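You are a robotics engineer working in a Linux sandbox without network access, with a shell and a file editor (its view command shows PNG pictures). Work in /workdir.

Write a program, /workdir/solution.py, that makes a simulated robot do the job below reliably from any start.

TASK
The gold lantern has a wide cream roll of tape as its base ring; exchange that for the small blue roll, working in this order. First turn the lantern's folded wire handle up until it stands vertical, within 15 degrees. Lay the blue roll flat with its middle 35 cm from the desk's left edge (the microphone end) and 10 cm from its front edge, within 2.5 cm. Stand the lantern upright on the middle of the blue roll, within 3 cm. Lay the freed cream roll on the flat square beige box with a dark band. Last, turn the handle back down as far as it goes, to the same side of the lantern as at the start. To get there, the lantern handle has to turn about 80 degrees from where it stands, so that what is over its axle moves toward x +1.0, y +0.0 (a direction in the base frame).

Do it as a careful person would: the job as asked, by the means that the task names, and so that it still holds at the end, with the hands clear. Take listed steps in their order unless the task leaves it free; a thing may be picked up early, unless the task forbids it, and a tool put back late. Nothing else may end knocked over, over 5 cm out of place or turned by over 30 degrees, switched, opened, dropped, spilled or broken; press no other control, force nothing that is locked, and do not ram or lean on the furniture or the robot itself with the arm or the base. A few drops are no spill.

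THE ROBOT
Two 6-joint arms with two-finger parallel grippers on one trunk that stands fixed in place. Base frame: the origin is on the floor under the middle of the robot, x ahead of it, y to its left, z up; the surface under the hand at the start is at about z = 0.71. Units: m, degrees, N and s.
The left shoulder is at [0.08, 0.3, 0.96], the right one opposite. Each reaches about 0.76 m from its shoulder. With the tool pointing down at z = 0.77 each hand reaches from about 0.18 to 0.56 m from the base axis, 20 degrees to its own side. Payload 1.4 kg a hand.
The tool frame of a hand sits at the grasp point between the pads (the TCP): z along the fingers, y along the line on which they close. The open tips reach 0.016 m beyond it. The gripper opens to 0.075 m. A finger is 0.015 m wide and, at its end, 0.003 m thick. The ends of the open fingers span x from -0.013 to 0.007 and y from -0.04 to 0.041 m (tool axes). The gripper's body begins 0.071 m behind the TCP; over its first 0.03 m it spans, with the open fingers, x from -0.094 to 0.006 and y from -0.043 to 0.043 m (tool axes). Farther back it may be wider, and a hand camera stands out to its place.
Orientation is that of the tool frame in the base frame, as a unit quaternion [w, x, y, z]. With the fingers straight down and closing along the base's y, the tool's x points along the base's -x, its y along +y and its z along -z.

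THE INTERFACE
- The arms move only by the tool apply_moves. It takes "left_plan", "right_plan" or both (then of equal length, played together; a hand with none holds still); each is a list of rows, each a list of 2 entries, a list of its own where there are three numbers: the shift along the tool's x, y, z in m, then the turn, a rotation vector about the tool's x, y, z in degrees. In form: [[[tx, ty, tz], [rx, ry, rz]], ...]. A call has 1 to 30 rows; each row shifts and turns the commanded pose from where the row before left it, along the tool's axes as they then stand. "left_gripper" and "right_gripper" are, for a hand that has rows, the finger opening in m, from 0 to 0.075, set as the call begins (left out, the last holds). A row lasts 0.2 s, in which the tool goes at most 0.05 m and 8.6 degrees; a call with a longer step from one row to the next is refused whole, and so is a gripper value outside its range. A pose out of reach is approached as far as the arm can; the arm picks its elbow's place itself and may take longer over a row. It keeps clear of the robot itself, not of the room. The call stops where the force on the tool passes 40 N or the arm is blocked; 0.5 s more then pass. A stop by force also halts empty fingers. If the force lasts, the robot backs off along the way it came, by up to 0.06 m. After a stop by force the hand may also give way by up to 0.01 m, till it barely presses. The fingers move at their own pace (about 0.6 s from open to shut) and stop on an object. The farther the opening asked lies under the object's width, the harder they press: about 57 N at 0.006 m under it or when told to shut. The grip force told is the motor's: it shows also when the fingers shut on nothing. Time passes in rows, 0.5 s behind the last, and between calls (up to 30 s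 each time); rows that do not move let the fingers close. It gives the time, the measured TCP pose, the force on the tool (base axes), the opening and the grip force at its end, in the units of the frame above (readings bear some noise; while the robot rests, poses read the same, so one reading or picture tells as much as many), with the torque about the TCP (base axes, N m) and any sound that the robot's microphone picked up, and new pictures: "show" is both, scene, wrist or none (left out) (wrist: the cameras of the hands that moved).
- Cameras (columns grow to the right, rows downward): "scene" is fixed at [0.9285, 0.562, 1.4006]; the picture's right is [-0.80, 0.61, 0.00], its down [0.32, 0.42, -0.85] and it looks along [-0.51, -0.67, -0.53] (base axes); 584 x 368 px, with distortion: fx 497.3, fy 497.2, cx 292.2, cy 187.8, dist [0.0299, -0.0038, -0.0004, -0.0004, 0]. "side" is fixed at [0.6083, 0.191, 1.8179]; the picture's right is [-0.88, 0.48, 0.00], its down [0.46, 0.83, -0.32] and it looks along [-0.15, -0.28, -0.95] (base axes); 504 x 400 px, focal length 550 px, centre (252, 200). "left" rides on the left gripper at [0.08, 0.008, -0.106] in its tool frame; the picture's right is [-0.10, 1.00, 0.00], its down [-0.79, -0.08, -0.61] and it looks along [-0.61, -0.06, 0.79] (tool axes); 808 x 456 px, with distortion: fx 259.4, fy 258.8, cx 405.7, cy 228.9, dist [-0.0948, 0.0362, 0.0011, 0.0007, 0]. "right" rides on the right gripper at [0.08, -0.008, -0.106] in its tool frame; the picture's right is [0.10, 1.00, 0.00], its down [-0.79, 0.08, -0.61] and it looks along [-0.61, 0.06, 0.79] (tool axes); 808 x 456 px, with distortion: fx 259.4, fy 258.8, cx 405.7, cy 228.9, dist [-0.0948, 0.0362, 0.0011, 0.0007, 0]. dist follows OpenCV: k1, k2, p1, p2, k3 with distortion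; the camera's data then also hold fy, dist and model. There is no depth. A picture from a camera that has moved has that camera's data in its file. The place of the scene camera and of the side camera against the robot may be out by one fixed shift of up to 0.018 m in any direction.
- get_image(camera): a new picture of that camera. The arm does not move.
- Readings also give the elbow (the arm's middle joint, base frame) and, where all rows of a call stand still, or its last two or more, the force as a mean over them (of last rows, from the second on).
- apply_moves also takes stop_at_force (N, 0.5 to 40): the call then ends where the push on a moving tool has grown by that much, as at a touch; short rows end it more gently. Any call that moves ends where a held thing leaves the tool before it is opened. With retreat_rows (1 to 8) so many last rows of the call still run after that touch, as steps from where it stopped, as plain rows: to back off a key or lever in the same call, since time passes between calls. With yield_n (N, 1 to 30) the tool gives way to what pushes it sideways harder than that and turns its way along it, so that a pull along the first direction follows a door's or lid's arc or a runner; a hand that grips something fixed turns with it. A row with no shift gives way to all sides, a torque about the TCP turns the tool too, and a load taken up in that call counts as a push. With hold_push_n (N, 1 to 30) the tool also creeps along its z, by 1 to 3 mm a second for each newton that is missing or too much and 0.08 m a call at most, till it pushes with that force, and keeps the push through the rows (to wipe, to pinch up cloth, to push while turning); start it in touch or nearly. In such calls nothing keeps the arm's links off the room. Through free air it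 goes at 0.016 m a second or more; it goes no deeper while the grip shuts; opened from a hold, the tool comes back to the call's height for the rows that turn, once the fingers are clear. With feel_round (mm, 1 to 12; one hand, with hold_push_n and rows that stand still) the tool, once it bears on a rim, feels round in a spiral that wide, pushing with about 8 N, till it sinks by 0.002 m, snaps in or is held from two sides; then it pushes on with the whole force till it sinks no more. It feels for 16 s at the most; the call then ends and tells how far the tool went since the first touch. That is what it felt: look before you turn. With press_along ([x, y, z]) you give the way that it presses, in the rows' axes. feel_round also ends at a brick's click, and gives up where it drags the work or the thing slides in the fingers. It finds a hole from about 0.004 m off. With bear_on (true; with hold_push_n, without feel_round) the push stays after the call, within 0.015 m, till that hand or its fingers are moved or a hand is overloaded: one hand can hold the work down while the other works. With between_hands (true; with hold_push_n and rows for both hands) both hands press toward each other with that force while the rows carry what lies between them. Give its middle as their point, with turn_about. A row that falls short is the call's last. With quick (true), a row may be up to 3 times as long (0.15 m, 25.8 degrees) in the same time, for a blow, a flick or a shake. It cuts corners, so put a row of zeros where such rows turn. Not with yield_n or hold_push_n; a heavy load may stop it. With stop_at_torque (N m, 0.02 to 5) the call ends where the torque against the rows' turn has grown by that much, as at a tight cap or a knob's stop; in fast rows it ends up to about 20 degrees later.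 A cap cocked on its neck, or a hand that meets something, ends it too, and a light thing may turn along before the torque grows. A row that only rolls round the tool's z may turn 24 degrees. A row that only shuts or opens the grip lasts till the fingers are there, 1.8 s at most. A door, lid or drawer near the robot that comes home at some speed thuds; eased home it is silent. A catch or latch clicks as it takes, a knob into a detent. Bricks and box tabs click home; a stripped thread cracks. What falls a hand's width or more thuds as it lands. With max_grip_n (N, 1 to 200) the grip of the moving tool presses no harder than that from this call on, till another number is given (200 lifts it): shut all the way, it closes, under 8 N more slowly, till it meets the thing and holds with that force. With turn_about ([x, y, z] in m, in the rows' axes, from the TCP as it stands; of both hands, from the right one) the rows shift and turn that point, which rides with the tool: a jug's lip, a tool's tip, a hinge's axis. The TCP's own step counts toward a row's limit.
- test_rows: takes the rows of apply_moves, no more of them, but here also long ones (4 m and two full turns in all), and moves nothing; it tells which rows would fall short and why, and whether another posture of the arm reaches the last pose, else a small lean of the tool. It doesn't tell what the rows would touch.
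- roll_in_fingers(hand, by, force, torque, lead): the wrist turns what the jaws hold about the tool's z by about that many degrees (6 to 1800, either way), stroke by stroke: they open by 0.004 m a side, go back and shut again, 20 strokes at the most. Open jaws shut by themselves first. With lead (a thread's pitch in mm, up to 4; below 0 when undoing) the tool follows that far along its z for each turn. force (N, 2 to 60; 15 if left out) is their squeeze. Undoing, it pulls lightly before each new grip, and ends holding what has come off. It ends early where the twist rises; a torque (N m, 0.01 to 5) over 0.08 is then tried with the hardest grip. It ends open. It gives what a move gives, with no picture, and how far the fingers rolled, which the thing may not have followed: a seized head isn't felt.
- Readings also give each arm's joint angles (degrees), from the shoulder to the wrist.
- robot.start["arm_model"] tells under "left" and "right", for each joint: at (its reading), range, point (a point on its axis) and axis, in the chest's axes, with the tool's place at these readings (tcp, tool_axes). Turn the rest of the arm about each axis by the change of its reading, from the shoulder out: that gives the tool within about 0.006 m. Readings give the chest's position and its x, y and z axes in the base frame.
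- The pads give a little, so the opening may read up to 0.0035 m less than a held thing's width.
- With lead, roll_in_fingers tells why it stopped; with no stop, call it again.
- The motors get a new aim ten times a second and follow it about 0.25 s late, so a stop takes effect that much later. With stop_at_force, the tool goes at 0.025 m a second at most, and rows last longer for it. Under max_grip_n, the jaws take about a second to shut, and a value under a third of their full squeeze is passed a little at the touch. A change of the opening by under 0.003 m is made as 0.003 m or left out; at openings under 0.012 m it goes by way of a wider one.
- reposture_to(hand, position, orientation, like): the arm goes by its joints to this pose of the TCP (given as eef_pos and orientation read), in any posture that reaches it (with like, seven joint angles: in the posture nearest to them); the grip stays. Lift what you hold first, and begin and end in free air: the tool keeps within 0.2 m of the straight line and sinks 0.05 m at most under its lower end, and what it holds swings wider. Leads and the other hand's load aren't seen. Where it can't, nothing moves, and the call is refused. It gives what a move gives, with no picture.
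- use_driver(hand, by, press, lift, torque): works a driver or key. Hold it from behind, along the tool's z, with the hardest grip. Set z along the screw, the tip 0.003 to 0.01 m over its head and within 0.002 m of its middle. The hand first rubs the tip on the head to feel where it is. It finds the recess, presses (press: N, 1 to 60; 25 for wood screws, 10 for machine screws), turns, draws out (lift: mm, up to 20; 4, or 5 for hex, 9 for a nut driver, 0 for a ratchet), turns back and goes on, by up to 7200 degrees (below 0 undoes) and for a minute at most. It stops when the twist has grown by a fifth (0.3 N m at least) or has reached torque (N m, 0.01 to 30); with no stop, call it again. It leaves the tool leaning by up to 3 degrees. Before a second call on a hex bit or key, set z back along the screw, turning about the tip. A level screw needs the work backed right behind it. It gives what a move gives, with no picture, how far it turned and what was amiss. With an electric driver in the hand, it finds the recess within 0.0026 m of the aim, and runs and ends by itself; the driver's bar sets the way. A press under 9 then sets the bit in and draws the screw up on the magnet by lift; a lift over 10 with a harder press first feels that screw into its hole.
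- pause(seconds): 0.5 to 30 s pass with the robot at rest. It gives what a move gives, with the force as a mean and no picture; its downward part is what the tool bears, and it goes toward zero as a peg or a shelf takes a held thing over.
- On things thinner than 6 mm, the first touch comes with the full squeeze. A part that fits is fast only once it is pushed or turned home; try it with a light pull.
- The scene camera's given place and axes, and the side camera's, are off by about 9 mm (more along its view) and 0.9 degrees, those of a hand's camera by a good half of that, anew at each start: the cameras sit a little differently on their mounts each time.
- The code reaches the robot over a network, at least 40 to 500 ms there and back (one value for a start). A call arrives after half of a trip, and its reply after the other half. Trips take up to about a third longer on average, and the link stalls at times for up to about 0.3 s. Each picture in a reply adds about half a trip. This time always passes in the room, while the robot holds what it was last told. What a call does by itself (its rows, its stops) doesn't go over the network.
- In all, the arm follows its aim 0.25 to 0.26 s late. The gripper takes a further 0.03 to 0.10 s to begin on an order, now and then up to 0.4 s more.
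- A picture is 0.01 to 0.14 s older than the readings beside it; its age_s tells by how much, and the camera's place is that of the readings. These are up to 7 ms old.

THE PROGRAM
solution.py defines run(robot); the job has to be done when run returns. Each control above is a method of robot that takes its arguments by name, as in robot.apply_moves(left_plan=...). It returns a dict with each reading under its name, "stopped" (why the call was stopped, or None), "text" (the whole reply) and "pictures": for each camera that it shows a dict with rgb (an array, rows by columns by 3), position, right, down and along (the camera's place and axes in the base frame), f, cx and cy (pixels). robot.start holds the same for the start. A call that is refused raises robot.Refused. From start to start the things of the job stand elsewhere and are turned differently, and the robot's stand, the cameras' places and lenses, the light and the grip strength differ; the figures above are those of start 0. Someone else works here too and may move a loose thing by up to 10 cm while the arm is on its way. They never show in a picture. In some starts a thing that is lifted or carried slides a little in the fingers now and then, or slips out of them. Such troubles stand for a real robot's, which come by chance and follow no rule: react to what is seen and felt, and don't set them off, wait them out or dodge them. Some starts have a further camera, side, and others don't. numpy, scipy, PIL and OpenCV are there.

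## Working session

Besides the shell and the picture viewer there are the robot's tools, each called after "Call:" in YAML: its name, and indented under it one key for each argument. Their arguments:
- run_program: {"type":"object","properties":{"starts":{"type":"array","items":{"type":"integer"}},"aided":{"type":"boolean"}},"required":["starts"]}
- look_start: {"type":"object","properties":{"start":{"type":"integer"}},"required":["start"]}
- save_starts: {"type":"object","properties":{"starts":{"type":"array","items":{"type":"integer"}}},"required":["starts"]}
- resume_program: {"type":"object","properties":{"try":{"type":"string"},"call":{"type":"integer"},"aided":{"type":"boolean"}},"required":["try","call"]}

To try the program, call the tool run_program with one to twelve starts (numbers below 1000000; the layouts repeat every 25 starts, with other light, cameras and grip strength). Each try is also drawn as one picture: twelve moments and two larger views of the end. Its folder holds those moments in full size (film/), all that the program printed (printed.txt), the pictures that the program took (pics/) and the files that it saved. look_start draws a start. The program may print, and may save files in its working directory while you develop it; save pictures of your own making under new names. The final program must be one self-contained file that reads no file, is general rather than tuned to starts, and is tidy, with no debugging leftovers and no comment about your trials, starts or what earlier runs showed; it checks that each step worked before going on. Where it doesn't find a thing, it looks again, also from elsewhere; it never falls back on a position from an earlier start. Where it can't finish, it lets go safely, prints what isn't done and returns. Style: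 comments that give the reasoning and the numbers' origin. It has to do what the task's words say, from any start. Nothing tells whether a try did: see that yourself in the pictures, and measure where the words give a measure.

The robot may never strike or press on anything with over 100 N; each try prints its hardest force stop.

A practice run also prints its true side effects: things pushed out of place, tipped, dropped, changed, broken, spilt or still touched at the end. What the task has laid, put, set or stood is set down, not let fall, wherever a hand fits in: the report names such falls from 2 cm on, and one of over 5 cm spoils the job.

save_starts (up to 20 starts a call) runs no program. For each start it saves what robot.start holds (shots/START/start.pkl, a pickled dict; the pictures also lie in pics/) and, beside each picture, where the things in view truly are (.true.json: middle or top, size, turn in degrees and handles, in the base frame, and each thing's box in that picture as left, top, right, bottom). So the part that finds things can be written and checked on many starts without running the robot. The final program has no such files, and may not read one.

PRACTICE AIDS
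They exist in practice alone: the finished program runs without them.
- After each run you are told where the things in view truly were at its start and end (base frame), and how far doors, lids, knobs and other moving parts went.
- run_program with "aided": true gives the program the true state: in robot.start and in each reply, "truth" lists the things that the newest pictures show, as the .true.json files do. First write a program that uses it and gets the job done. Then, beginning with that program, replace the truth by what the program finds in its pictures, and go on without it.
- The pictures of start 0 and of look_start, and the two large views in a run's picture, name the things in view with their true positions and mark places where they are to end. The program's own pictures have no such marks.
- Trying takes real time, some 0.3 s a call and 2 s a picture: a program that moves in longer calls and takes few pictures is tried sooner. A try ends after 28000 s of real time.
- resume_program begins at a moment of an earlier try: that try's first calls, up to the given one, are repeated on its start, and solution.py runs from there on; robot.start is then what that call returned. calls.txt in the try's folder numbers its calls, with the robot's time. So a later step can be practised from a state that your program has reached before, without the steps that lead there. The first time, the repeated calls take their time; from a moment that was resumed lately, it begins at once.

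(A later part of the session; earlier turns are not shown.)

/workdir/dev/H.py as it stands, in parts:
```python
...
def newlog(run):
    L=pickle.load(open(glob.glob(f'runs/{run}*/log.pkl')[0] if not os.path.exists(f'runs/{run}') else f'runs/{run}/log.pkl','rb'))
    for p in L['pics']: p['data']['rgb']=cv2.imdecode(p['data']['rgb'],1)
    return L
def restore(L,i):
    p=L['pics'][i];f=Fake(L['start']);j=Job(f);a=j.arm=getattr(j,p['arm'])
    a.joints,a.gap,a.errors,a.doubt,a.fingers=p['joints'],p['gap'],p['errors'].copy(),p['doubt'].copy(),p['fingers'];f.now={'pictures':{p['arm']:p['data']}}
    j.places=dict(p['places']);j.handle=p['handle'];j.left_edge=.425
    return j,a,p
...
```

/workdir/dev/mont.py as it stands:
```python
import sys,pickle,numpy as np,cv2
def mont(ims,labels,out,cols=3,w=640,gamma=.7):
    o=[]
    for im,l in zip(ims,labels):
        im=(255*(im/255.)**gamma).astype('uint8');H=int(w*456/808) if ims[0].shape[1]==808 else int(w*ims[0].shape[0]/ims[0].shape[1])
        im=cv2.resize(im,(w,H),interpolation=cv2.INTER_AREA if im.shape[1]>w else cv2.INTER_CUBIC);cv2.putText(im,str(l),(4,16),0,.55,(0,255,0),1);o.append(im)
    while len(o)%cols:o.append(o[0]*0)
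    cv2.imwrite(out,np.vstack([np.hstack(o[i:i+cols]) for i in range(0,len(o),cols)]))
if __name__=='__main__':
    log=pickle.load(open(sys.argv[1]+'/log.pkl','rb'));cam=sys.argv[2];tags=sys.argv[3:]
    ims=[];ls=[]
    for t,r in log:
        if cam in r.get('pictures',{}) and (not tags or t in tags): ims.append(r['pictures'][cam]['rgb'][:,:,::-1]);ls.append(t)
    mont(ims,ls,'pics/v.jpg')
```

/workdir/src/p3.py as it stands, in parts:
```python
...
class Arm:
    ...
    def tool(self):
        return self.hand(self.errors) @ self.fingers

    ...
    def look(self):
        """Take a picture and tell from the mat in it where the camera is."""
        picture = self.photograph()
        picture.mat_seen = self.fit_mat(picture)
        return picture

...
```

Call:
run_program:
  starts: [8,21,5,17,1,13]
  aided: true

```text
start 8: the program ran to its end; ended at 81 s after 38 calls; force stops 0; side effects: none; picture: runs/010_start8/film.png
truly, at the start (base frame, m): lantern handle middle [0.55, 0.027, 0.787], turned to 80.0 degrees (shut -80.0, open 80.0); insulating tape middle [0.728, -0.105, 0.722], turned 6.0 degrees; desk left side top [0.46, 0.276, 0.71], turned -45.0 degrees; table lantern middle [0.615, 0.092, 0.805], turned -45.0 degrees; masking tape middle [0.615, 0.092, 0.725], turned -45.0 degrees; sealed box of bass strings middle [0.761, 0.148, 0.72], turned -126.0 degrees; microphone middle [0.382, 0.345, 0.86], turned to -0.0 degrees (shut -10.0, open 45.0); microphone arm middle [0.311, 0.446, 0.813], turned to 0.0 degrees (shut -50.0, open 15.0); microphone forearm middle [0.365, 0.492, 0.884], turned to -0.0 degrees (shut -40.0, open 60.0); headset middle [0.258, 0.59, 0.801], turned -45.0 degrees; steel tumbler middle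 [0.605, 0.401, 0.796], turned -45.0 degrees; lantern dial middle [0.615, 0.092, 0.876], turned to 120.0 degrees (shut 0.0, open 180.0); desk drawer middle [0.539, 0.285, 0.588], slid to 0.0 (shut 0.0, open 0.21)
truly, at the end (base frame, m): lantern handle middle [0.608, 0.085, 0.863], turned to 7.1 degrees (shut -80.0, open 80.0); insulating tape middle [0.728, -0.105, 0.722], turned 6.0 degrees; desk left side top [0.46, 0.276, 0.71], turned -45.0 degrees; table lantern middle [0.616, 0.093, 0.805], turned -45.0 degrees; masking tape middle [0.616, 0.092, 0.725], turned -45.0 degrees; sealed box of bass strings middle [0.761, 0.149, 0.72], turned -126.0 degrees; microphone mute button middle [0.375, 0.362, 0.893], slid to -0.0 (shut 0.0, open 0.002); microphone forearm middle [0.365, 0.492, 0.884], turned to -0.0 degrees (shut -40.0, open 60.0); microphone middle [0.382, 0.345, 0.86], turned to -0.0 degrees (shut -10.0, open 45.0); microphone arm middle [0.311, 0.446, 0.813], turned to 0.0 degrees (shut -50.0, open 15.0); lantern dial middle [0.616, 0.093, 0.876], turned to 119.3 degrees (shut 0.0, open 180.0); felt desk mat middle [0.817, -0.02, 0.711], turned -45.0 degrees; headset middle [0.258, 0.59, 0.801], turned -45.0 degrees; palm pad middle [0.933, -0.255, 0.72]; thumb ball middle [1.002, -0.156, 0.74], turned to -0.0 degrees (shut 0.0, open 360.0); steel tumbler middle [0.605, 0.401, 0.796], turned -45.0 degrees
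truly, parts that move: lantern handle turns from -80 (shut) to 80 (open) degrees: 80 at the start, 5.6 to 80 on the way, 7.1 at the end; microphone turns from -10 (shut) to 45 (open) degrees: -0 at the start, -0 to -0 on the way, -0 at the end; microphone arm turns from -50 (shut) to 15 (open) degrees: 0 at the start, 0 to 0 on the way, 0 at the end; microphone forearm turns from -40 (shut) to 60 (open) degrees: -0 at the start, -0 to -0 on the way, -0 at the end; lantern dial turns from 0 (shut) to 180 (open) degrees: 120 at the start, 117.1 to 120 on the way, 119.3 at the end; desk drawer slides from 0 (shut) to 210 (open) mm: 0 at the start, 0 to 0 on the way, 0 at the end; microphone mute button slides from 0 (shut) to 2 (open) mm: -0 at the start, -0 to -0 on the way, -0 at the end; small monitor turns from 0 (shut) to 20 (open) degrees: -0 at the start, -0 to -0 on the way, -0 at the end
EXC Trouble('neither hand has room for it')

start 21: the program ran to its end; ended at 242 s after 133 calls; force stops 0; side effects: none; picture: runs/010_start21/film.png
truly, at the start (base frame, m): lantern handle middle [0.408, -0.17, 0.787], turned to 80.0 degrees (shut -80.0, open 80.0); insulating tape middle [0.487, -0.388, 0.722], turned -24.0 degrees; desk left side top [0.52, 0.07, 0.71], turned -90.0 degrees; table lantern middle [0.5, -0.17, 0.805], turned -90.0 degrees; masking tape middle [0.5, -0.17, 0.725], turned -90.0 degrees; sealed box of bass strings middle [0.643, -0.343, 0.72], turned -75.0 degrees; microphone arm middle [0.535, 0.296, 0.813], turned to 0.0 degrees (shut -50.0, open 15.0); microphone mute button middle [0.521, 0.191, 0.893], slid to -0.0 (shut 0.0, open 0.002); lantern dial middle [0.5, -0.17, 0.876], turned to 120.0 degrees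 (shut 0.0, open 180.0); microphone middle [0.514, 0.174, 0.86], turned to -0.0 degrees (shut -10.0, open 45.0); microphone forearm middle [0.606, 0.29, 0.884], turned to -0.0 degrees (shut -40.0, open 60.0); felt desk mat middle [0.563, -0.392, 0.711], turned -90.0 degrees; headset middle [0.6, 0.435, 0.801], turned -90.0 degrees; palm pad middle [0.479, -0.64, 0.72]; small monitor middle [0.778, -0.368, 0.846], turned to -0.0 degrees (shut 0.0, open 20.0); thumb ball middle [0.597, -0.619, 0.74], turned to -0.0 degrees (shut 0.0, open 360.0)
truly, at the end (base frame, m): lantern handle middle [0.402, 0.001, 0.778], turned to 80.0 degrees (shut -80.0, open 80.0); insulating tape middle [0.494, 0.039, 0.719], turned 27.0 degrees; desk left side top [0.52, 0.07, 0.71], turned -90.0 degrees; table lantern middle [0.486, 0.036, 0.796], turned -67.0 degrees; masking tape middle [0.645, -0.344, 0.739], turned -93.0 degrees; sealed box of bass strings middle [0.643, -0.343, 0.72], turned -75.0 degrees; lantern dial middle [0.486, 0.036, 0.867], turned to 120.0 degrees (shut 0.0, open 180.0); microphone arm middle [0.535, 0.296, 0.813], turned to 0.0 degrees (shut -50.0, open 15.0); microphone forearm middle [0.606, 0.29, 0.884], turned to -0.0 degrees (shut -40.0, open 60.0); microphone middle [0.514, 0.174, 0.86], turned to -0.0 degrees (shut -10.0, open 45.0); headset middle [0.6, 0.435, 0.801], turned -90.0 degrees; felt desk mat middle [0.563, -0.392, 0.711], turned -90.0 degrees
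truly, parts that move: lantern handle turns from -80 (shut) to 80 (open) degrees: 80 at the start, -1.1 to 80 on the way, 80 at the end; microphone arm turns from -50 (shut) to 15 (open) degrees: 0 at the start, 0 to 0 on the way, 0 at the end; microphone mute button slides from 0 (shut) to 2 (open) mm: -0 at the start, -0 to -0 on the way, -0 at the end; lantern dial turns from 0 (shut) to 180 (open) degrees: 120 at the start, 120 to 120 on the way, 120 at the end; microphone turns from -10 (shut) to 45 (open) degrees: -0 at the start, -0 to -0 on the way, -0 at the end; microphone forearm turns from -40 (shut) to 60 (open) degrees: -0 at the start, -0 to -0 on the way, -0 at the end; small monitor turns from 0 (shut) to 20 (open) degrees: -0 at the start, -0 to -0 on the way, -0 at the end; thumb ball turns from 0 (shut) to 360 (open) degrees: -0 at the start, -0 to -0 on the way, -0 at the end

start 5: the program ran to its end; ended at 215 s after 125 calls; force stops 0; side effects: none; picture: runs/010_start5/film.png
truly, at the start (base frame, m): lantern handle middle [0.308, -0.17, 0.787], turned to 80.0 degrees (shut -80.0, open 80.0); insulating tape middle [0.338, -0.285, 0.722], turned 171.0 degrees; desk left side top [0.42, 0.07, 0.71], turned -90.0 degrees; table lantern middle [0.4, -0.17, 0.805], turned -90.0 degrees; masking tape middle [0.4, -0.17, 0.725], turned -90.0 degrees; sealed box of bass strings middle [0.496, -0.374, 0.72], turned -136.0 degrees; microphone arm middle [0.435, 0.296, 0.813], turned to 0.0 degrees (shut -50.0, open 15.0); microphone forearm middle [0.506, 0.29, 0.884], turned to -0.0 degrees (shut -40.0, open 60.0); microphone mute button middle [0.421, 0.191, 0.893], slid to -0.0 (shut 0.0, open 0.002); microphone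 middle [0.414, 0.174, 0.86], turned to -0.0 degrees (shut -10.0, open 45.0); lantern dial middle [0.4, -0.17, 0.876], turned to 120.0 degrees (shut 0.0, open 180.0); headset middle [0.5, 0.435, 0.801], turned -90.0 degrees; felt desk mat middle [0.463, -0.392, 0.711], turned -90.0 degrees; small monitor middle [0.678, -0.368, 0.846], turned to -0.0 degrees (shut 0.0, open 20.0); brown phone middle [0.657, -0.109, 0.828], turned 1.0 degrees; steel tumbler middle [0.611, 0.056, 0.796], turned -90.0 degrees
truly, at the end (base frame, m): lantern handle middle [0.307, -0.003, 0.778], turned to 80.0 degrees (shut -80.0, open 80.0); insulating tape middle [0.395, 0.04, 0.719], turned -139.0 degrees; desk left side top [0.42, 0.07, 0.71], turned -90.0 degrees; table lantern middle [0.391, 0.032, 0.796], turned -68.0 degrees; masking tape middle [0.503, -0.373, 0.739], turned -91.0 degrees; sealed box of bass strings middle [0.496, -0.374, 0.72], turned -136.0 degrees; lantern dial middle [0.391, 0.032, 0.867], turned to 120.0 degrees (shut 0.0, open 180.0); microphone forearm middle [0.506, 0.29, 0.884], turned to -0.0 degrees (shut -40.0, open 60.0); microphone arm middle [0.435, 0.296, 0.813], turned to 0.0 degrees (shut -50.0, open 15.0); microphone mute button middle [0.421, 0.191, 0.893], slid to -0.0 (shut 0.0, open 0.002); microphone middle [0.414, 0.174, 0.86], turned to -0.0 degrees (shut -10.0, open 45.0); headset middle [0.5, 0.435, 0.801], turned -90.0 degrees; felt desk mat middle [0.463, -0.392, 0.711], turned -90.0 degrees; brown phone middle [0.657, -0.109, 0.828], turned 1.0 degrees; small monitor middle [0.678, -0.368, 0.846], turned to -0.0 degrees (shut 0.0, open 20.0)
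truly, parts that move: lantern handle turns from -80 (shut) to 80 (open) degrees: 80 at the start, -0.8 to 80 on the way, 80 at the end; microphone arm turns from -50 (shut) to 15 (open) degrees: 0 at the start, 0 to 0 on the way, 0 at the end; microphone forearm turns from -40 (shut) to 60 (open) degrees: -0 at the start, -0 to -0 on the way, -0 at the end; microphone mute button slides from 0 (shut) to 2 (open) mm: -0 at the start, -0 to -0 on the way, -0 at the end; microphone turns from -10 (shut) to 45 (open) degrees: -0 at the start, -0 to -0 on the way, -0 at the end; lantern dial turns from 0 (shut) to 180 (open) degrees: 120 at the start, 120 to 120 on the way, 120 at the end; small monitor turns from 0 (shut) to 20 (open) degrees: -0 at the start, -0 to -0 on the way, -0 at the end; thumb ball turns from 0 (shut) to 360 (open) degrees: -0 at the start, -0 to -0 on the way, -0 at the end

start 17: the program ran to its end; ended at 219 s after 112 calls; force stops 0; side effects: none; picture: runs/010_start17/film.png
truly, at the start (base frame, m): lantern handle middle [0.358, -0.12, 0.787], turned to 80.0 degrees (shut -80.0, open 80.0); insulating tape middle [0.505, -0.398, 0.722], turned 87.0 degrees; desk left side top [0.47, 0.12, 0.71], turned -90.0 degrees; table lantern middle [0.45, -0.12, 0.805], turned -90.0 degrees; masking tape middle [0.45, -0.12, 0.725], turned -90.0 degrees; sealed box of bass strings middle [0.484, -0.269, 0.72], turned 98.0 degrees; microphone mute button middle [0.471, 0.241, 0.893], slid to -0.0 (shut 0.0, open 0.002); microphone middle [0.464, 0.224, 0.86], turned to -0.0 degrees (shut -10.0, open 45.0); microphone arm middle [0.485, 0.346, 0.813], turned to 0.0 degrees (shut -50.0, open 15.0); microphone forearm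 middle [0.556, 0.34, 0.884], turned to -0.0 degrees (shut -40.0, open 60.0); lantern dial middle [0.45, -0.12, 0.876], turned to 120.0 degrees (shut 0.0, open 180.0); felt desk mat middle [0.513, -0.342, 0.711], turned -90.0 degrees; headset middle [0.55, 0.485, 0.801], turned -90.0 degrees; palm pad middle [0.429, -0.59, 0.72]; small monitor middle [0.728, -0.318, 0.846], turned to -0.0 degrees (shut 0.0, open 20.0); thumb ball middle [0.547, -0.569, 0.74], turned to -0.0 degrees (shut 0.0, open 360.0)
truly, at the end (base frame, m): lantern handle middle [0.483, 0.099, 0.846], turned to 26.2 degrees (shut -80.0, open 80.0); insulating tape middle [0.442, 0.087, 0.72], turned 98.0 degrees; desk left side top [0.47, 0.12, 0.71], turned -90.0 degrees; table lantern middle [0.505, 0.114, 0.788], turned -59.0 degrees; masking tape middle [0.45, -0.12, 0.725], turned -90.0 degrees; sealed box of bass strings middle [0.484, -0.269, 0.72], turned 98.0 degrees; lantern dial middle [0.523, 0.121, 0.856], turned to 120.0 degrees (shut 0.0, open 180.0); microphone mute button middle [0.472, 0.242, 0.892], slid to -0.0 (shut 0.0, open 0.002); microphone arm middle [0.485, 0.347, 0.813], turned to 0.7 degrees (shut -50.0, open 15.0); microphone forearm middle [0.556, 0.342, 0.884], turned to -0.1 degrees (shut -40.0, open 60.0); microphone middle [0.465, 0.225, 0.859], turned to -0.5 degrees (shut -10.0, open 45.0); brown phone middle [0.707, -0.059, 0.828], turned 1.0 degrees; headset middle [0.55, 0.485, 0.801], turned -90.0 degrees; felt desk mat middle [0.513, -0.342, 0.711], turned -90.0 degrees; steel tumbler middle [0.661, 0.106, 0.796], turned -90.0 degrees; small monitor middle [0.728, -0.318, 0.846], turned to -0.0 degrees (shut 0.0, open 20.0)
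truly, parts that move: lantern handle turns from -80 (shut) to 80 (open) degrees: 80 at the start, -1.6 to 80 on the way, 26.2 at the end; microphone mute button slides from 0 (shut) to 2 (open) mm: -0 at the start, -0 to -0 on the way, -0 at the end; microphone turns from -10 (shut) to 45 (open) degrees: -0 at the start, -0.5 to -0 on the way, -0.5 at the end; microphone arm turns from -50 (shut) to 15 (open) degrees: 0 at the start, 0 to 0.7 on the way, 0.7 at the end; microphone forearm turns from -40 (shut) to 60 (open) degrees: -0 at the start, -0.1 to -0 on the way, -0.1 at the end; lantern dial turns from 0 (shut) to 180 (open) degrees: 120 at the start, 120 to 120 on the way, 120 at the end; small monitor turns from 0 (shut) to 20 (open) degrees: -0 at the start, -0 to -0 on the way, -0 at the end; thumb ball turns from 0 (shut) to 360 (open) degrees: -0 at the start, -0 to -0 on the way, -0 at the end
EXC Trouble('the lantern is not to be seen')

start 1: the program ran to its end; ended at 205 s after 112 calls; force stops 0; side effects: none; picture: runs/010_start1/film.png
truly, at the start (base frame, m): lantern handle middle [0.408, -0.12, 0.787], turned to 80.0 degrees (shut -80.0, open 80.0); insulating tape middle [0.44, -0.368, 0.722], turned -141.0 degrees; desk left side top [0.52, 0.12, 0.71], turned -90.0 degrees; table lantern middle [0.5, -0.12, 0.805], turned -90.0 degrees; masking tape middle [0.5, -0.12, 0.725], turned -90.0 degrees; sealed box of bass strings middle [0.623, -0.358, 0.72], turned -128.0 degrees; microphone mute button middle [0.521, 0.241, 0.893], slid to -0.0 (shut 0.0, open 0.002); microphone middle [0.514, 0.224, 0.86], turned to -0.0 degrees (shut -10.0, open 45.0); microphone arm middle [0.535, 0.346, 0.813], turned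 to 0.0 degrees (shut -50.0, open 15.0); lantern dial middle [0.5, -0.12, 0.876], turned to 120.0 degrees (shut 0.0, open 180.0); microphone forearm middle [0.606, 0.34, 0.884], turned to -0.0 degrees (shut -40.0, open 60.0); felt desk mat middle [0.563, -0.342, 0.711], turned -90.0 degrees; headset middle [0.6, 0.485, 0.801], turned -90.0 degrees; palm pad middle [0.479, -0.59, 0.72]; thumb ball middle [0.597, -0.569, 0.74], turned to -0.0 degrees (shut 0.0, open 360.0); steel tumbler middle [0.711, 0.106, 0.796], turned -90.0 degrees
truly, at the end (base frame, m): lantern handle middle [0.538, 0.097, 0.852], turned to 20.0 degrees (shut -80.0, open 80.0); insulating tape middle [0.491, 0.089, 0.72], turned -90.0 degrees; desk left side top [0.52, 0.12, 0.71], turned -90.0 degrees; table lantern middle [0.543, 0.109, 0.791], turned -56.0 degrees; masking tape middle [0.5, -0.12, 0.725], turned -90.0 degrees; sealed box of bass strings middle [0.623, -0.358, 0.72], turned -128.0 degrees; lantern dial middle [0.569, 0.116, 0.857], turned to 120.0 degrees (shut 0.0, open 180.0); microphone arm middle [0.535, 0.346, 0.813], turned to 0.2 degrees (shut -50.0, open 15.0); microphone middle [0.514, 0.225, 0.859], turned to -0.3 degrees (shut -10.0, open 45.0); microphone forearm middle [0.606, 0.34, 0.884], turned to -0.1 degrees (shut -40.0, open 60.0); brown phone middle [0.757, -0.059, 0.828], turned 1.0 degrees; felt desk mat middle [0.563, -0.342, 0.711], turned -90.0 degrees; steel tumbler middle [0.711, 0.106, 0.796], turned -90.0 degrees; headset middle [0.6, 0.485, 0.801], turned -90.0 degrees; small monitor middle [0.778, -0.318, 0.846], turned to -0.0 degrees (shut 0.0, open 20.0)
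truly, parts that move: lantern handle turns from -80 (shut) to 80 (open) degrees: 80 at the start, -3.3 to 80 on the way, 20 at the end; microphone mute button slides from 0 (shut) to 2 (open) mm: -0 at the start, -0 to -0 on the way, -0 at the end; microphone turns from -10 (shut) to 45 (open) degrees: -0 at the start, -0.3 to -0 on the way, -0.3 at the end; microphone arm turns from -50 (shut) to 15 (open) degrees: 0 at the start, 0 to 0.2 on the way, 0.2 at the end; lantern dial turns from 0 (shut) to 180 (open) degrees: 120 at the start, 120 to 120 on the way, 120 at the end; microphone forearm turns from -40 (shut) to 60 (open) degrees: -0 at the start, -0.1 to -0 on the way, -0.1 at the end; thumb ball turns from 0 (shut) to 360 (open) degrees: -0 at the start, -0 to -0 on the way, -0 at the end; small monitor turns from 0 (shut) to 20 (open) degrees: -0 at the start, -0 to -0 on the way, -0 at the end
EXC Trouble('the lantern is not to be seen')

start 13: the program ran to its end; ended at 274 s after 176 calls; force stops 0; side effects: none; picture: runs/010_start13/film.png
truly, at the start (base frame, m): lantern handle middle [0.358, -0.12, 0.787], turned to 80.0 degrees (shut -80.0, open 80.0); insulating tape middle [0.477, -0.272, 0.722], turned -167.0 degrees; desk left side top [0.47, 0.12, 0.71], turned -90.0 degrees; table lantern middle [0.45, -0.12, 0.805], turned -90.0 degrees; masking tape middle [0.45, -0.12, 0.725], turned -90.0 degrees; sealed box of bass strings middle [0.589, -0.221, 0.72], turned -174.0 degrees; microphone mute button middle [0.471, 0.241, 0.893], slid to -0.0 (shut 0.0, open 0.002); microphone middle [0.464, 0.224, 0.86], turned to -0.0 degrees (shut -10.0, open 45.0); microphone arm middle [0.485, 0.346, 0.813],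 turned to 0.0 degrees (shut -50.0, open 15.0); microphone forearm middle [0.556, 0.34, 0.884], turned to -0.0 degrees (shut -40.0, open 60.0); lantern dial middle [0.45, -0.12, 0.876], turned to 120.0 degrees (shut 0.0, open 180.0); felt desk mat middle [0.513, -0.342, 0.711], turned -90.0 degrees; headset middle [0.55, 0.485, 0.801], turned -90.0 degrees; small monitor middle [0.728, -0.318, 0.846], turned to -0.0 degrees (shut 0.0, open 20.0); palm pad middle [0.429, -0.59, 0.72]; steel tumbler middle [0.661, 0.106, 0.796], turned -90.0 degrees
truly, at the end (base frame, m): lantern handle middle [0.352, 0.054, 0.778], turned to 80.0 degrees (shut -80.0, open 80.0); insulating tape middle [0.447, 0.096, 0.719], turned 146.0 degrees; desk left side top [0.47, 0.12, 0.71], turned -90.0 degrees; table lantern middle [0.438, 0.085, 0.796], turned -70.0 degrees; masking tape middle [0.592, -0.219, 0.739], turned -91.0 degrees; sealed box of bass strings middle [0.589, -0.221, 0.72], turned -174.0 degrees; microphone mute button middle [0.471, 0.241, 0.893], slid to -0.0 (shut 0.0, open 0.002); microphone arm middle [0.485, 0.346, 0.813], turned to 0.0 degrees (shut -50.0, open 15.0); microphone forearm middle [0.556, 0.34, 0.884], turned to -0.0 degrees (shut -40.0, open 60.0); microphone middle [0.464, 0.224, 0.859], turned to -0.1 degrees (shut -10.0, open 45.0); lantern dial middle [0.438, 0.085, 0.867], turned to 120.0 degrees (shut 0.0, open 180.0); headset middle [0.55, 0.485, 0.801], turned -90.0 degrees; felt desk mat middle [0.513, -0.342, 0.711], turned -90.0 degrees; small monitor middle [0.728, -0.318, 0.846], turned to -0.0 degrees (shut 0.0, open 20.0); brown phone middle [0.707, -0.059, 0.828], turned 1.0 degrees
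truly, parts that move: lantern handle turns from -80 (shut) to 80 (open) degrees: 80 at the start, -1.3 to 80 on the way, 80 at the end; microphone mute button slides from 0 (shut) to 2 (open) mm: -0 at the start, -0 to -0 on the way, -0 at the end; microphone turns from -10 (shut) to 45 (open) degrees: -0 at the start, -0.1 to -0 on the way, -0.1 at the end; microphone arm turns from -50 (shut) to 15 (open) degrees: 0 at the start, 0 to 0 on the way, 0 at the end; microphone forearm turns from -40 (shut) to 60 (open) degrees: -0 at the start, -0 to -0 on the way, -0 at the end; lantern dial turns from 0 (shut) to 180 (open) degrees: 120 at the start, 120 to 120 on the way, 120 at the end; small monitor turns from 0 (shut) to 20 (open) degrees: -0 at the start, -0 to -0 on the way, -0 at the end; thumb ball turns from 0 (shut) to 360 (open) degrees: -0 at the start, -0 to -0 on the way, -0 at the end
```

```bash
cd /workdir && for f in runs/010_*; do echo $f; grep -E "!!|END|Trouble:|Error|FAIL|False|^ *mat" $f/log.txt | cut -c1-150 | head -14; done
```

```text
runs/010_start1
  mat True [105, 108, 69, 44, 27, 102, 18, 101] [0.5  0.39 0.27 0.26 0.26 0.25 0.24 0.24] [ 0.396  0.007 -0.     0.561] [0.392 0.008 0.   ]
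  !! moved table lantern [10 4 -2] call 88
  !! moved table lantern [10 0 -3] call 89
  spot lantern False 0.42 sup 0.88 
  spot lantern False 0.45 sup 0.88 
  spot lantern False 0.39 sup 0.85 
  spot lantern False 0.36 sup 0.79 
  spot lantern False 0.27 sup 0.88 
  spot lantern False 0.42 sup 0.43 
  spot lantern False 0.21 sup 0.76 
  spot lantern False 0.28 sup 0.77 
  spot lantern False 0.44 sup 0.70 
<run_path>.Trouble: the lantern is not to be seen
END bl[99 81 1] cr[108 -128 3] bo[231 -366 3] la[151 101 14]t22 yaw34 h20.0 left_edge [0.43 0.43] calls 112 pics 29 cpu 21
runs/010_start13
  mat True [103, 103, 85, 101, 103, 26, 12, 105] [0.42 0.4  0.37 0.35 0.31 0.29 0.28 0.28] [ 0.328 -0.004  0.     0.419] [0.342 0.008 0.   ]
  !! moved insulating tape [-11 41 0] call 33
  !! moved insulating tape [-3 14 0] call 34
  spot blue False 0.17 sup 0.50 
  !! moved table lantern [-4 -4 1] call 168
  !! moved table lantern [3 3 -1] call 171
END bl[105 88 0] cr[250 -227 17] bo[247 -229 3] la[96 77 19] yaw20 h80.0 left_edge [0.424 0.428] calls 176 pics 38 cpu 27
runs/010_start17
  mat True [107, 108, 106, 123, 97, 23, 23, 26] [0.49 0.38 0.35 0.32 0.27 0.27 0.27 0.27] [ 0.352  0.006 -0.    -0.652] [0.342 0.008 0.   ]
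  !! turned microphone -0.1 -0.3 call 74
  !! moved table lantern [19 9 -5] call 89
  !! turned microphone arm 0.2 0.5 call 89
  !! moved table lantern [14 0 -2] call 90
  !! turned microphone arm 0.5 0.7 call 91
  spot lantern False 0.46 sup 0.89 
  spot lantern False 0.46 sup 0.86 
  spot lantern False 0.36 sup 0.86 
  spot lantern False 0.37 sup 0.79 
  spot lantern False 0.36 sup 0.87 
  spot lantern False 0.33 sup 0.45 
  spot lantern False 0.23 sup 0.75 
  spot lantern False 0.25 sup 0.77 
runs/010_start21
  mat True [140, 139, 70, 30, 77, 62, 21, 59] [0.5  0.38 0.35 0.33 0.31 0.3  0.27 0.27] [ 0.393 -0.048 -0.    -0.109] [ 0.392 -0.042  0.   ]
  !! moved table lantern [4 2 -1] call 128
END bl[102 81 0] cr[253 -302 17] bo[251 -301 3] la[94 78 19] yaw23 h80.0 left_edge [0.43 0.43] calls 133 pics 28 cpu 24
runs/010_start5
  mat True [100, 100, 100, 100, 33, 30, 43, 57] [0.37 0.36 0.34 0.32 0.32 0.28 0.28 0.27] [ 0.288 -0.036  0.     3.189] [ 0.292 -0.042  0.   ]
  !! moved table lantern [-4 -6 2] call 117
  !! moved table lantern [3 4 -1] call 120
END bl[103 82 0] cr[211 -331 17] bo[204 -332 3] la[99 74 19] yaw22 h80.0 left_edge [0.428 0.43 ] calls 125 pics 28 cpu 26
runs/010_start8
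  mat True [130, 47, 41, 19, 34, 49, 49, 47] [0.42 0.33 0.31 0.31 0.3  0.29 0.29 0.29] [ 0.458  0.106  0.    43.347] [ 0.448  0.106 45.   ]
  spot box False 0.46 sup 0.32 
  !! turned lantern dial 120.0 119.4 call 29
  !! turned lantern dial 119.4 117.3 call 30
  !! turned lantern dial 117.3 117.1 call 31
  !! 32 stopped in row 12 (right hand): the arm was blocked (hand on something outside); the commanded pose is now the measured one []
  !! turned lantern dial 117.1 117.8 call 32
  !! turned lantern dial 117.8 119.3 call 33
<run_path>.Trouble: neither hand has room for it
END bl[49 -347 3] cr[109 -129 3] bo[252 -191 3] la[109 -128 28] yaw0 h7.1 left_edge [0.426 0.33  0.428 0.318] calls 38 pics 10 cpu 15
```

```bash
cd /workdir && for n in 1 17; do sed -n '/>move_lantern/,/>find lantern/p' runs/010_start$n/log.txt | cut -c1-150|head -40; done; sed -n '/>swing/,/>find lantern/p' runs/010_start8/log.txt | cut -c1-150 | head -24
```

```text
>move_lantern #53 t101.0
  fingers 8 0.77 [-5 -2 -1] [ 0.4 -0.3 -0.1]
  route to [101 -150 267] room [75 31 33] dev [0] cpu 0.0
  pic13 r mat 71 jump[-4 0 -1][-0.2 -0.3 -0.4] tcp[103 -156 266] q[  5.  22.  93.  45. -27. 100.]
  lantern [111 -128 30] err[3 0 2] tilt 0.4 yaw -0.2 h -3.9 sup [0.6  0.15 0.33] 0.74/0.61 true t0 y0 h-3.3
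  move [117 -136 241] miss [5 2 3 8 0] 
  pic14 r mat 69 jump[-2 0 0][-0.2 -0.3  0.2] tcp[118 -137 241] q[  7.  29.  87.  45. -28.  98.]
  lantern [110 -127 30] err[2 0 2] tilt 0.4 yaw -0.6 h -3.8 sup [0.33 0.19 0.26] 0.74/0.61 true t0 y0 h-3.3
  move [122 -123 220] miss [5 5 5] 
  grip 0 gap 0.0043 bl[99 81 0] cr[108 -128 3] bo[231 -366 3] la[109 -128 28] yaw2 h-2.4
  move [120 -123 227] miss [3] 
  route to [113 90 232] room [50 13 13] dev [0] cpu 0.0
  pic15 r mat 27 jump[0 1 0][-0.3 -0.3  0.5] tcp[112 86 243] q[ 31.  60.  33.  65. -26. 103.]
  lantern [116 77 57] err[-13 -14 4] tilt 1.9 yaw 19.6 h -5.5 sup [0.18 0.36 0.2 ] 0.74/0.61 true t10 y20 h0.5
  move [100 91 218] miss [12 7 4 4] 
  pic16 r mat 24 jump[0 -1 0][ 0.1 -0.   0.1] tcp[97 92 215] q[ 33.  55.  50.  53. -26. 105.]
  lantern [101 81 30] err[-14 -14 6] tilt 1.7 yaw 20.7 h -6.0 sup [0.17 0.37 0.19] 0.74/0.61 true t6 y20 h3.9
  move [101 91 213] miss [4 9 4] 
  down [215 215 223 217 206 205 205] bl[100 82 2]t3 cr[108 -128 3] bo[231 -366 3] la[130 98 19]t4 yaw20 h15.2
  grip 0.045 gap 0.0454 bl[99 82 1] cr[108 -128 3] bo[231 -366 3] la[131 98 19]t5 yaw20 h15.2
= [  0.027   0.    -35.     15.    -30.    -90.   ] bl[99 82 1] cr[108 -128 3] bo[231 -366 3] la[131 98 19]t5 yaw20 h15.2
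>find lantern #77 t141.8
>move_lantern #59 t111.2
  fingers 8 0.72 [-3 -1 8] [ 0.4  0.1 -0.1]
  route to [99 -136 270] room [62 33 34] dev [0] cpu 0.0
  pic13 r mat 78 jump[-2 -4 -3][-0.2 -0.1  0. ] tcp[93 -141 271] q[ 12.  13.  98.  53. -14. 104.]
  lantern [111 -127 29] err[1 0 1] tilt 0.3 yaw -0.3 h -2.1 sup [0.56 0.18 0.22] 0.80/0.73 true t0 y0 h-1.1
  move [111 -129 242] miss [16 6 3 4 1] 
  pic14 r mat 77 jump[0 0 0][-0.1  0.1 -0.1] tcp[111 -128 241] q[ 14.  19.  96.  49. -14. 104.]
  lantern [111 -127 30] err[1 0 2] tilt 0.2 yaw -0.1 h -2.0 sup [0.44 0.14 0.2 ] 0.80/0.73 true t0 y0 h-1.1
  move [117 -122 219] miss [5 1] 
  grip 0 gap 0.0047 bl[103 81 0] cr[108 -128 3] bo[142 -277 3] la[110 -127 28] yaw1 h-1.6
  move [117 -122 230] miss [4] 
  route to [112 87 231] room [40 32 34] dev [0] cpu 0.0
  pic15 r mat 26 jump[0 1 0][-0.1 -0.3  0.6] tcp[108 84 241] q[ 36.  49.  51.  65. -13. 107.]
  lantern [111 72 50] err[-11 -8 1] tilt 5.4 yaw 19.5 h 2.6 sup [0.33 0.21 0.26] 0.80/0.73 true t10 y20 h0.1
  move [104 92 226] miss [11 5 2] 
  pic16 r mat 26 jump[0 1 0][ 0.1 -0.   0.1] tcp[106 93 224] q[ 37.  50.  53.  62. -13. 108.]
  lantern [108 79 31] err[-11 -7 2] tilt 6.3 yaw 17.9 h -1.0 sup [0.3  0.26 0.23] 0.80/0.73 true t9 y20 h0.1
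  move [105 94 222] miss [1] 
  !! turned microphone -0.1 -0.3 call 74
  down [241 231 224 221 211 211 211] bl[101 81 1]t1 cr[108 -128 3] bo[142 -277 3] la[132 96 19]t2 yaw20 h12.8
  grip 0.045 gap 0.0446 bl[101 81 1] cr[108 -128 3] bo[142 -277 3] la[133 95 19]t3 yaw20 h12.9
= [  0.024   0.    -35.     15.    -15.    -90.   ] bl[101 81 1] cr[108 -128 3] bo[142 -277 3] la[133 95 19]t3 yaw20 h12.9
>find lantern #79 t147.8
>swing_handle 0 #14 t33.1
  fingers 2 0.69 [4 -1 -8] [ 0.2 -0.1  0. ]
  route to [-85 -129 119] room [112 33 34] dev [0] cpu 0.0
  pic6 r mat 46 jump[2 -2 7][-0.5 -0.4  0.5] tcp[-68 -127 119] q[ 33.  31. 119. -15. -10. -97.]
  lantern [113 -125 24] err[5 3 -4] tilt 0.7 yaw -0.1 h 80.3 sup [0.41 0.39 0.16] 0.69/0.51 true t0 y0 h80.0
  move [-59 -129 98] miss [6 11 11 3 3] 
  pic7 r mat 40 jump[1 -1 1][0.  0.  0.2] tcp[-56 -131 99] q[ 34.  36. 117. -18.  -8. -97.]
  lantern [114 -125 24] err[6 2 -4] tilt 0.7 yaw -0.9 h 80.5 sup [0.58 0.49 0.16] 0.69/0.51 true t0 y0 h80.0
  move [-40 -127 79] miss [5 3 2] 
  grip 0.014 gap 0.014 bl[49 -347 3] cr[108 -128 3] bo[251 -192 3] la[108 -128 28] yaw0 h80.0
  !! turned lantern dial 120.0 119.4 call 29
  !! turned lantern dial 119.4 117.3 call 30
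  !! turned lantern dial 117.3 117.1 call 31
  !! 32 stopped in row 12 (right hand): the arm was blocked (hand on something outside); the commanded pose is now the measured one []
  !! turned lantern dial 117.1 117.8 call 32
  grip 0.045 gap 0.045 bl[49 -347 3] cr[109 -129 3] bo[252 -191 3] la[110 -129 28] yaw0 h5.6
  !! turned lantern dial 117.8 119.3 call 33
= [  0.016   0.    -35.     45.      0.     90.   ] bl[49 -347 3] cr[109 -129 3] bo[252 -191 3] la[109 -128 28] yaw0 h7.1
>find lantern #34 t71.9
```

```bash
cd /workdir && grep -A30 ">move_lantern" runs/010_start{21,5,13}/log.txt | grep -E "= \[|lantern \[" | cut -c1-170; python3 - <<'E'
import sys;sys.path.insert(0,'dev')
from H import *
L=newlog('010_start8');j,a,p=restore(L,7);a.look()
for m in L['moves']:
    if 22<m[5]<37:
        a.joints=m[2];t=a.tool[:3,3];F=j.places['lantern'];d=t-F[:3,3]-[0,0,.033]
        print(m[5],'aim',m[1].round(1),'q',m[2].round(1),'want',m[7][-1].round(1),'r',round(np.hypot(d[0],d[2])*1e3),'ang',round(np.degrees(np.arctan2(-d[0],d[2]))))
E
```

```text
runs/010_start21/log.txt-  lantern [107 -127 33] err[0 1 5] tilt 0.5 yaw -0.6 h -0.9 sup [0.19 0.11 0.32] 0.78/0.61 true t0 y0 h-0.8
runs/010_start21/log.txt-  lantern [108 -127 32] err[1 1 4] tilt 0.4 yaw -0.8 h -1.3 sup [0.64 0.22 0.17] 0.78/0.61 true t0 y0 h-0.8
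runs/010_start21/log.txt-  lantern [119 75 52] err[-3 -3 6] tilt 2.6 yaw 21.5 h 2.0 sup [0.47 0.12 0.11] 0.78/0.61 true t6 y20 h2.0
runs/010_start21/log.txt-  lantern [109 81 28] err[3 -2 6] tilt 3.4 yaw 23.3 h 3.7 sup [0.51 0.13 0.17] 0.78/0.61 true t3 y20 h4.8
runs/010_start21/log.txt-= [  0.023   0.    -35.     15.      0.    -90.   ] bl[102 80 0] cr[108 -128 3] bo[251 -301 3] la[95 78 19] yaw20 h7.9
runs/010_start21/log.txt-  lantern [101 79 18] err[6 1 -1] tilt 0.1 yaw 18.5 h 6.5 sup [0.41 0.72 0.16] 0.79/0.85 true t0 y20 h7.9
runs/010_start5/log.txt-  lantern [112 -125 28] err[2 1 0] tilt 0.8 yaw -2.6 h -0.6 sup [0.37 0.19 0.33] 0.80/0.69 true t0 y-1 h0.1
runs/010_start5/log.txt-  lantern [111 -127 28] err[1 0 0] tilt 0.6 yaw -2.8 h -1.2 sup [0.58 0.27 0.23] 0.80/0.69 true t0 y-1 h0.1
runs/010_start5/log.txt-  lantern [121 85 49] err[1 0 2] tilt 4.1 yaw 22.5 h -0.4 sup [0.79 0.18 0.12] 0.80/0.69 true t4 y22 h-0.6
runs/010_start5/log.txt-  lantern [109 81 33] err[2 0 2] tilt 4.3 yaw 18.5 h 0.6 sup [0.75 0.32 0.07] 0.80/0.69 true t4 y22 h-0.6
runs/010_start5/log.txt-= [  0.023   0.    -35.     15.      0.    -90.   ] bl[103 82 0] cr[108 -128 3] bo[204 -332 3] la[100 73 19] yaw22 h3.2
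runs/010_start5/log.txt-  lantern [105 75 16] err[5 2 -3] tilt 0.5 yaw 22.9 h 1.8 sup [0.46 0.93 0.25] 0.77/0.70 true t0 y22 h3.2
runs/010_start13/log.txt-  lantern [110 -128 33] err[0 0 5] tilt 0.5 yaw 0.1 h -2.3 sup [0.51 0.21 0.26] 0.78/0.64 true t0 y0 h-1.3
runs/010_start13/log.txt-  lantern [110 -127 33] err[1 0 5] tilt 0.4 yaw -0.4 h -2.1 sup [0.32 0.19 0.25] 0.78/0.64 true t0 y0 h-1.3
runs/010_start13/log.txt-  lantern [104 71 61] err[-10 -8 6] tilt 6.5 yaw 18.2 h 1.3 sup [0.24 0.21 0.28] 0.78/0.64 true t8 y20 h0.9
runs/010_start13/log.txt-  lantern [101 78 32] err[-10 -7 5] tilt 7.6 yaw 18.2 h 1.6 sup [0.38 0.23 0.25] 0.78/0.64 true t8 y20 h0.8
runs/010_start13/log.txt-= [  0.023   0.    -35.     15.    -15.    -90.   ] bl[102 83 0] cr[108 -128 3] bo[247 -229 3] la[124 96 19] yaw20 h10.8
runs/010_start13/log.txt-  lantern [127 96 22] err[3 -1 3] tilt 0.9 yaw 21.9 h 9.2 sup [0.51 0.66 0.2 ] 0.54/0.70 true t0 y20 h10.8
runs/010_start13/log.txt-  lantern [129 98 21] err[5 1 2] tilt 1.0 yaw 19.9 h 9.7 sup [0.67 0.13 0.21] 0.54/0.70 true t0 y20 h10.8
runs/010_start13/log.txt-  lantern [130 99 21] err[6 2 2] tilt 1.0 yaw 21.2 h 10.8 sup [0.59 0.2  0.19] 0.54/0.70 true t0 y20 h10.8
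runs/010_start13/log.txt-  lantern [108 81 45] err[5 2 3] tilt 1.0 yaw 18.0 h 14.5 sup [0.38 0.41 0.  ] 0.54/0.70 true t1 y20 h12.8
runs/010_start13/log.txt-  lantern [101 79 30] err[6 2 0] tilt 1.4 yaw 17.9 h 15.0 sup [0.47 0.46 0.  ] 0.54/0.70 true t1 y20 h12.8
runs/010_start13/log.txt-= [  0.028   0.    -35.     15.    -30.    -90.   ] bl[104 87 0] cr[108 -128 3] bo[247 -229 3] la[96 76 19] yaw20 h13.1
runs/010_start13/log.txt-  lantern [100 78 20] err[5 1 1] tilt 0.7 yaw 16.2 h 11.9 sup [0.45 0.65 0.19] 0.58/0.70 true t0 y20 h13.1
runs/010_start13/log.txt-  lantern [100 78 20] err[5 1 1] tilt 0.6 yaw 20.5 h 12.4 sup [0.57 0.59 0.21] 0.58/0.70 true t0 y20 h13.1
23 aim [ 34.3  41.6 110.9 -17.5  -7.4 -95.6] q [ 34.5  41.5 111.9 -18.3  -7.6 -95.7] want [ 34.6  41.5 112.2 -18.5  -7.5 -95.7] r 153 ang 81
25 aim [ 34.5  37.4 107.4  -9.8  -7.5 -96. ] q [ 34.6  39.  109.2 -10.4  -7.4 -95.5] want [ 34.7  37.4 108.4 -10.6  -7.4 -95.6] r 157 ang 76
26 aim [ 34.9  34.8  99.2  -1.5  -7.3 -95.9] q [ 34.9  36.  101.1  -2.3  -7.2 -95.5] want [ 35.   36.3 101.   -2.1  -7.2 -95.4] r 155 ang 53
27 aim [ 35.4  37.1  88.2   7.3  -7.  -95.5] q [ 35.5  36.7  90.    6.5  -7.1 -95.4] want [ 35.5  38.4  90.1   6.6  -6.9 -95.1] r 167 ang 34
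28 aim [ 35.8  44.2  74.   16.4  -6.5 -94.8] q [ 35.9  43.4  76.6  15.1  -6.6 -94.9] want [ 35.9  43.8  75.7  15.6  -6.6 -94.8] r 154 ang 26
29 aim [ 36.3  53.9  53.5  27.2  -6.1 -94.4] q [ 36.4  52.5  57.4  24.9  -6.4 -94.6] want [ 36.4  53.1  56.1  25.9  -6.2 -94.4] r 155 ang 11
30 aim [ 36.7  76.2  16.   49.5  -5.6 -93.8] q [ 36.9  70.1  26.7  41.4  -5.6 -93.9] want [ 36.8  74.8  13.1  47.1  -5.9 -94.1] r 128 ang 2
31 aim [ 36.7  80.9  16.   55.1  -5.9 -94.1] q [ 37.   71.3  25.   42.3  -5.1 -94.7] want [ 36.8  74.8  13.1  47.1  -5.9 -94.1] r 124 ang 2
32 aim [ 36.9  72.1  22.1  42.7  -4.7 -95.1] q [ 36.9  72.1  23.6  41.7  -4.7 -95.1] want [ 36.8  73.8  14.9  46.3  -6.  -94.1] r 128 ang 0
34 aim [ 36.5  51.1  53.6  32.1  -4.9 -95.4] q [ 36.6  53.1  52.7  34.3  -5.1 -95.3] want [ 36.5  51.9  51.6  32.6  -4.9 -95.5] r 159 ang 16
35 aim [ 29.6  42.4  53.4  49.5 -11.4 -45.5] q [ 29.6  43.7  51.4  52.4 -11.6 -46.1] want [ 29.7  44.3  52.6  51.6 -11.6 -45.4] r 239 ang 36
```

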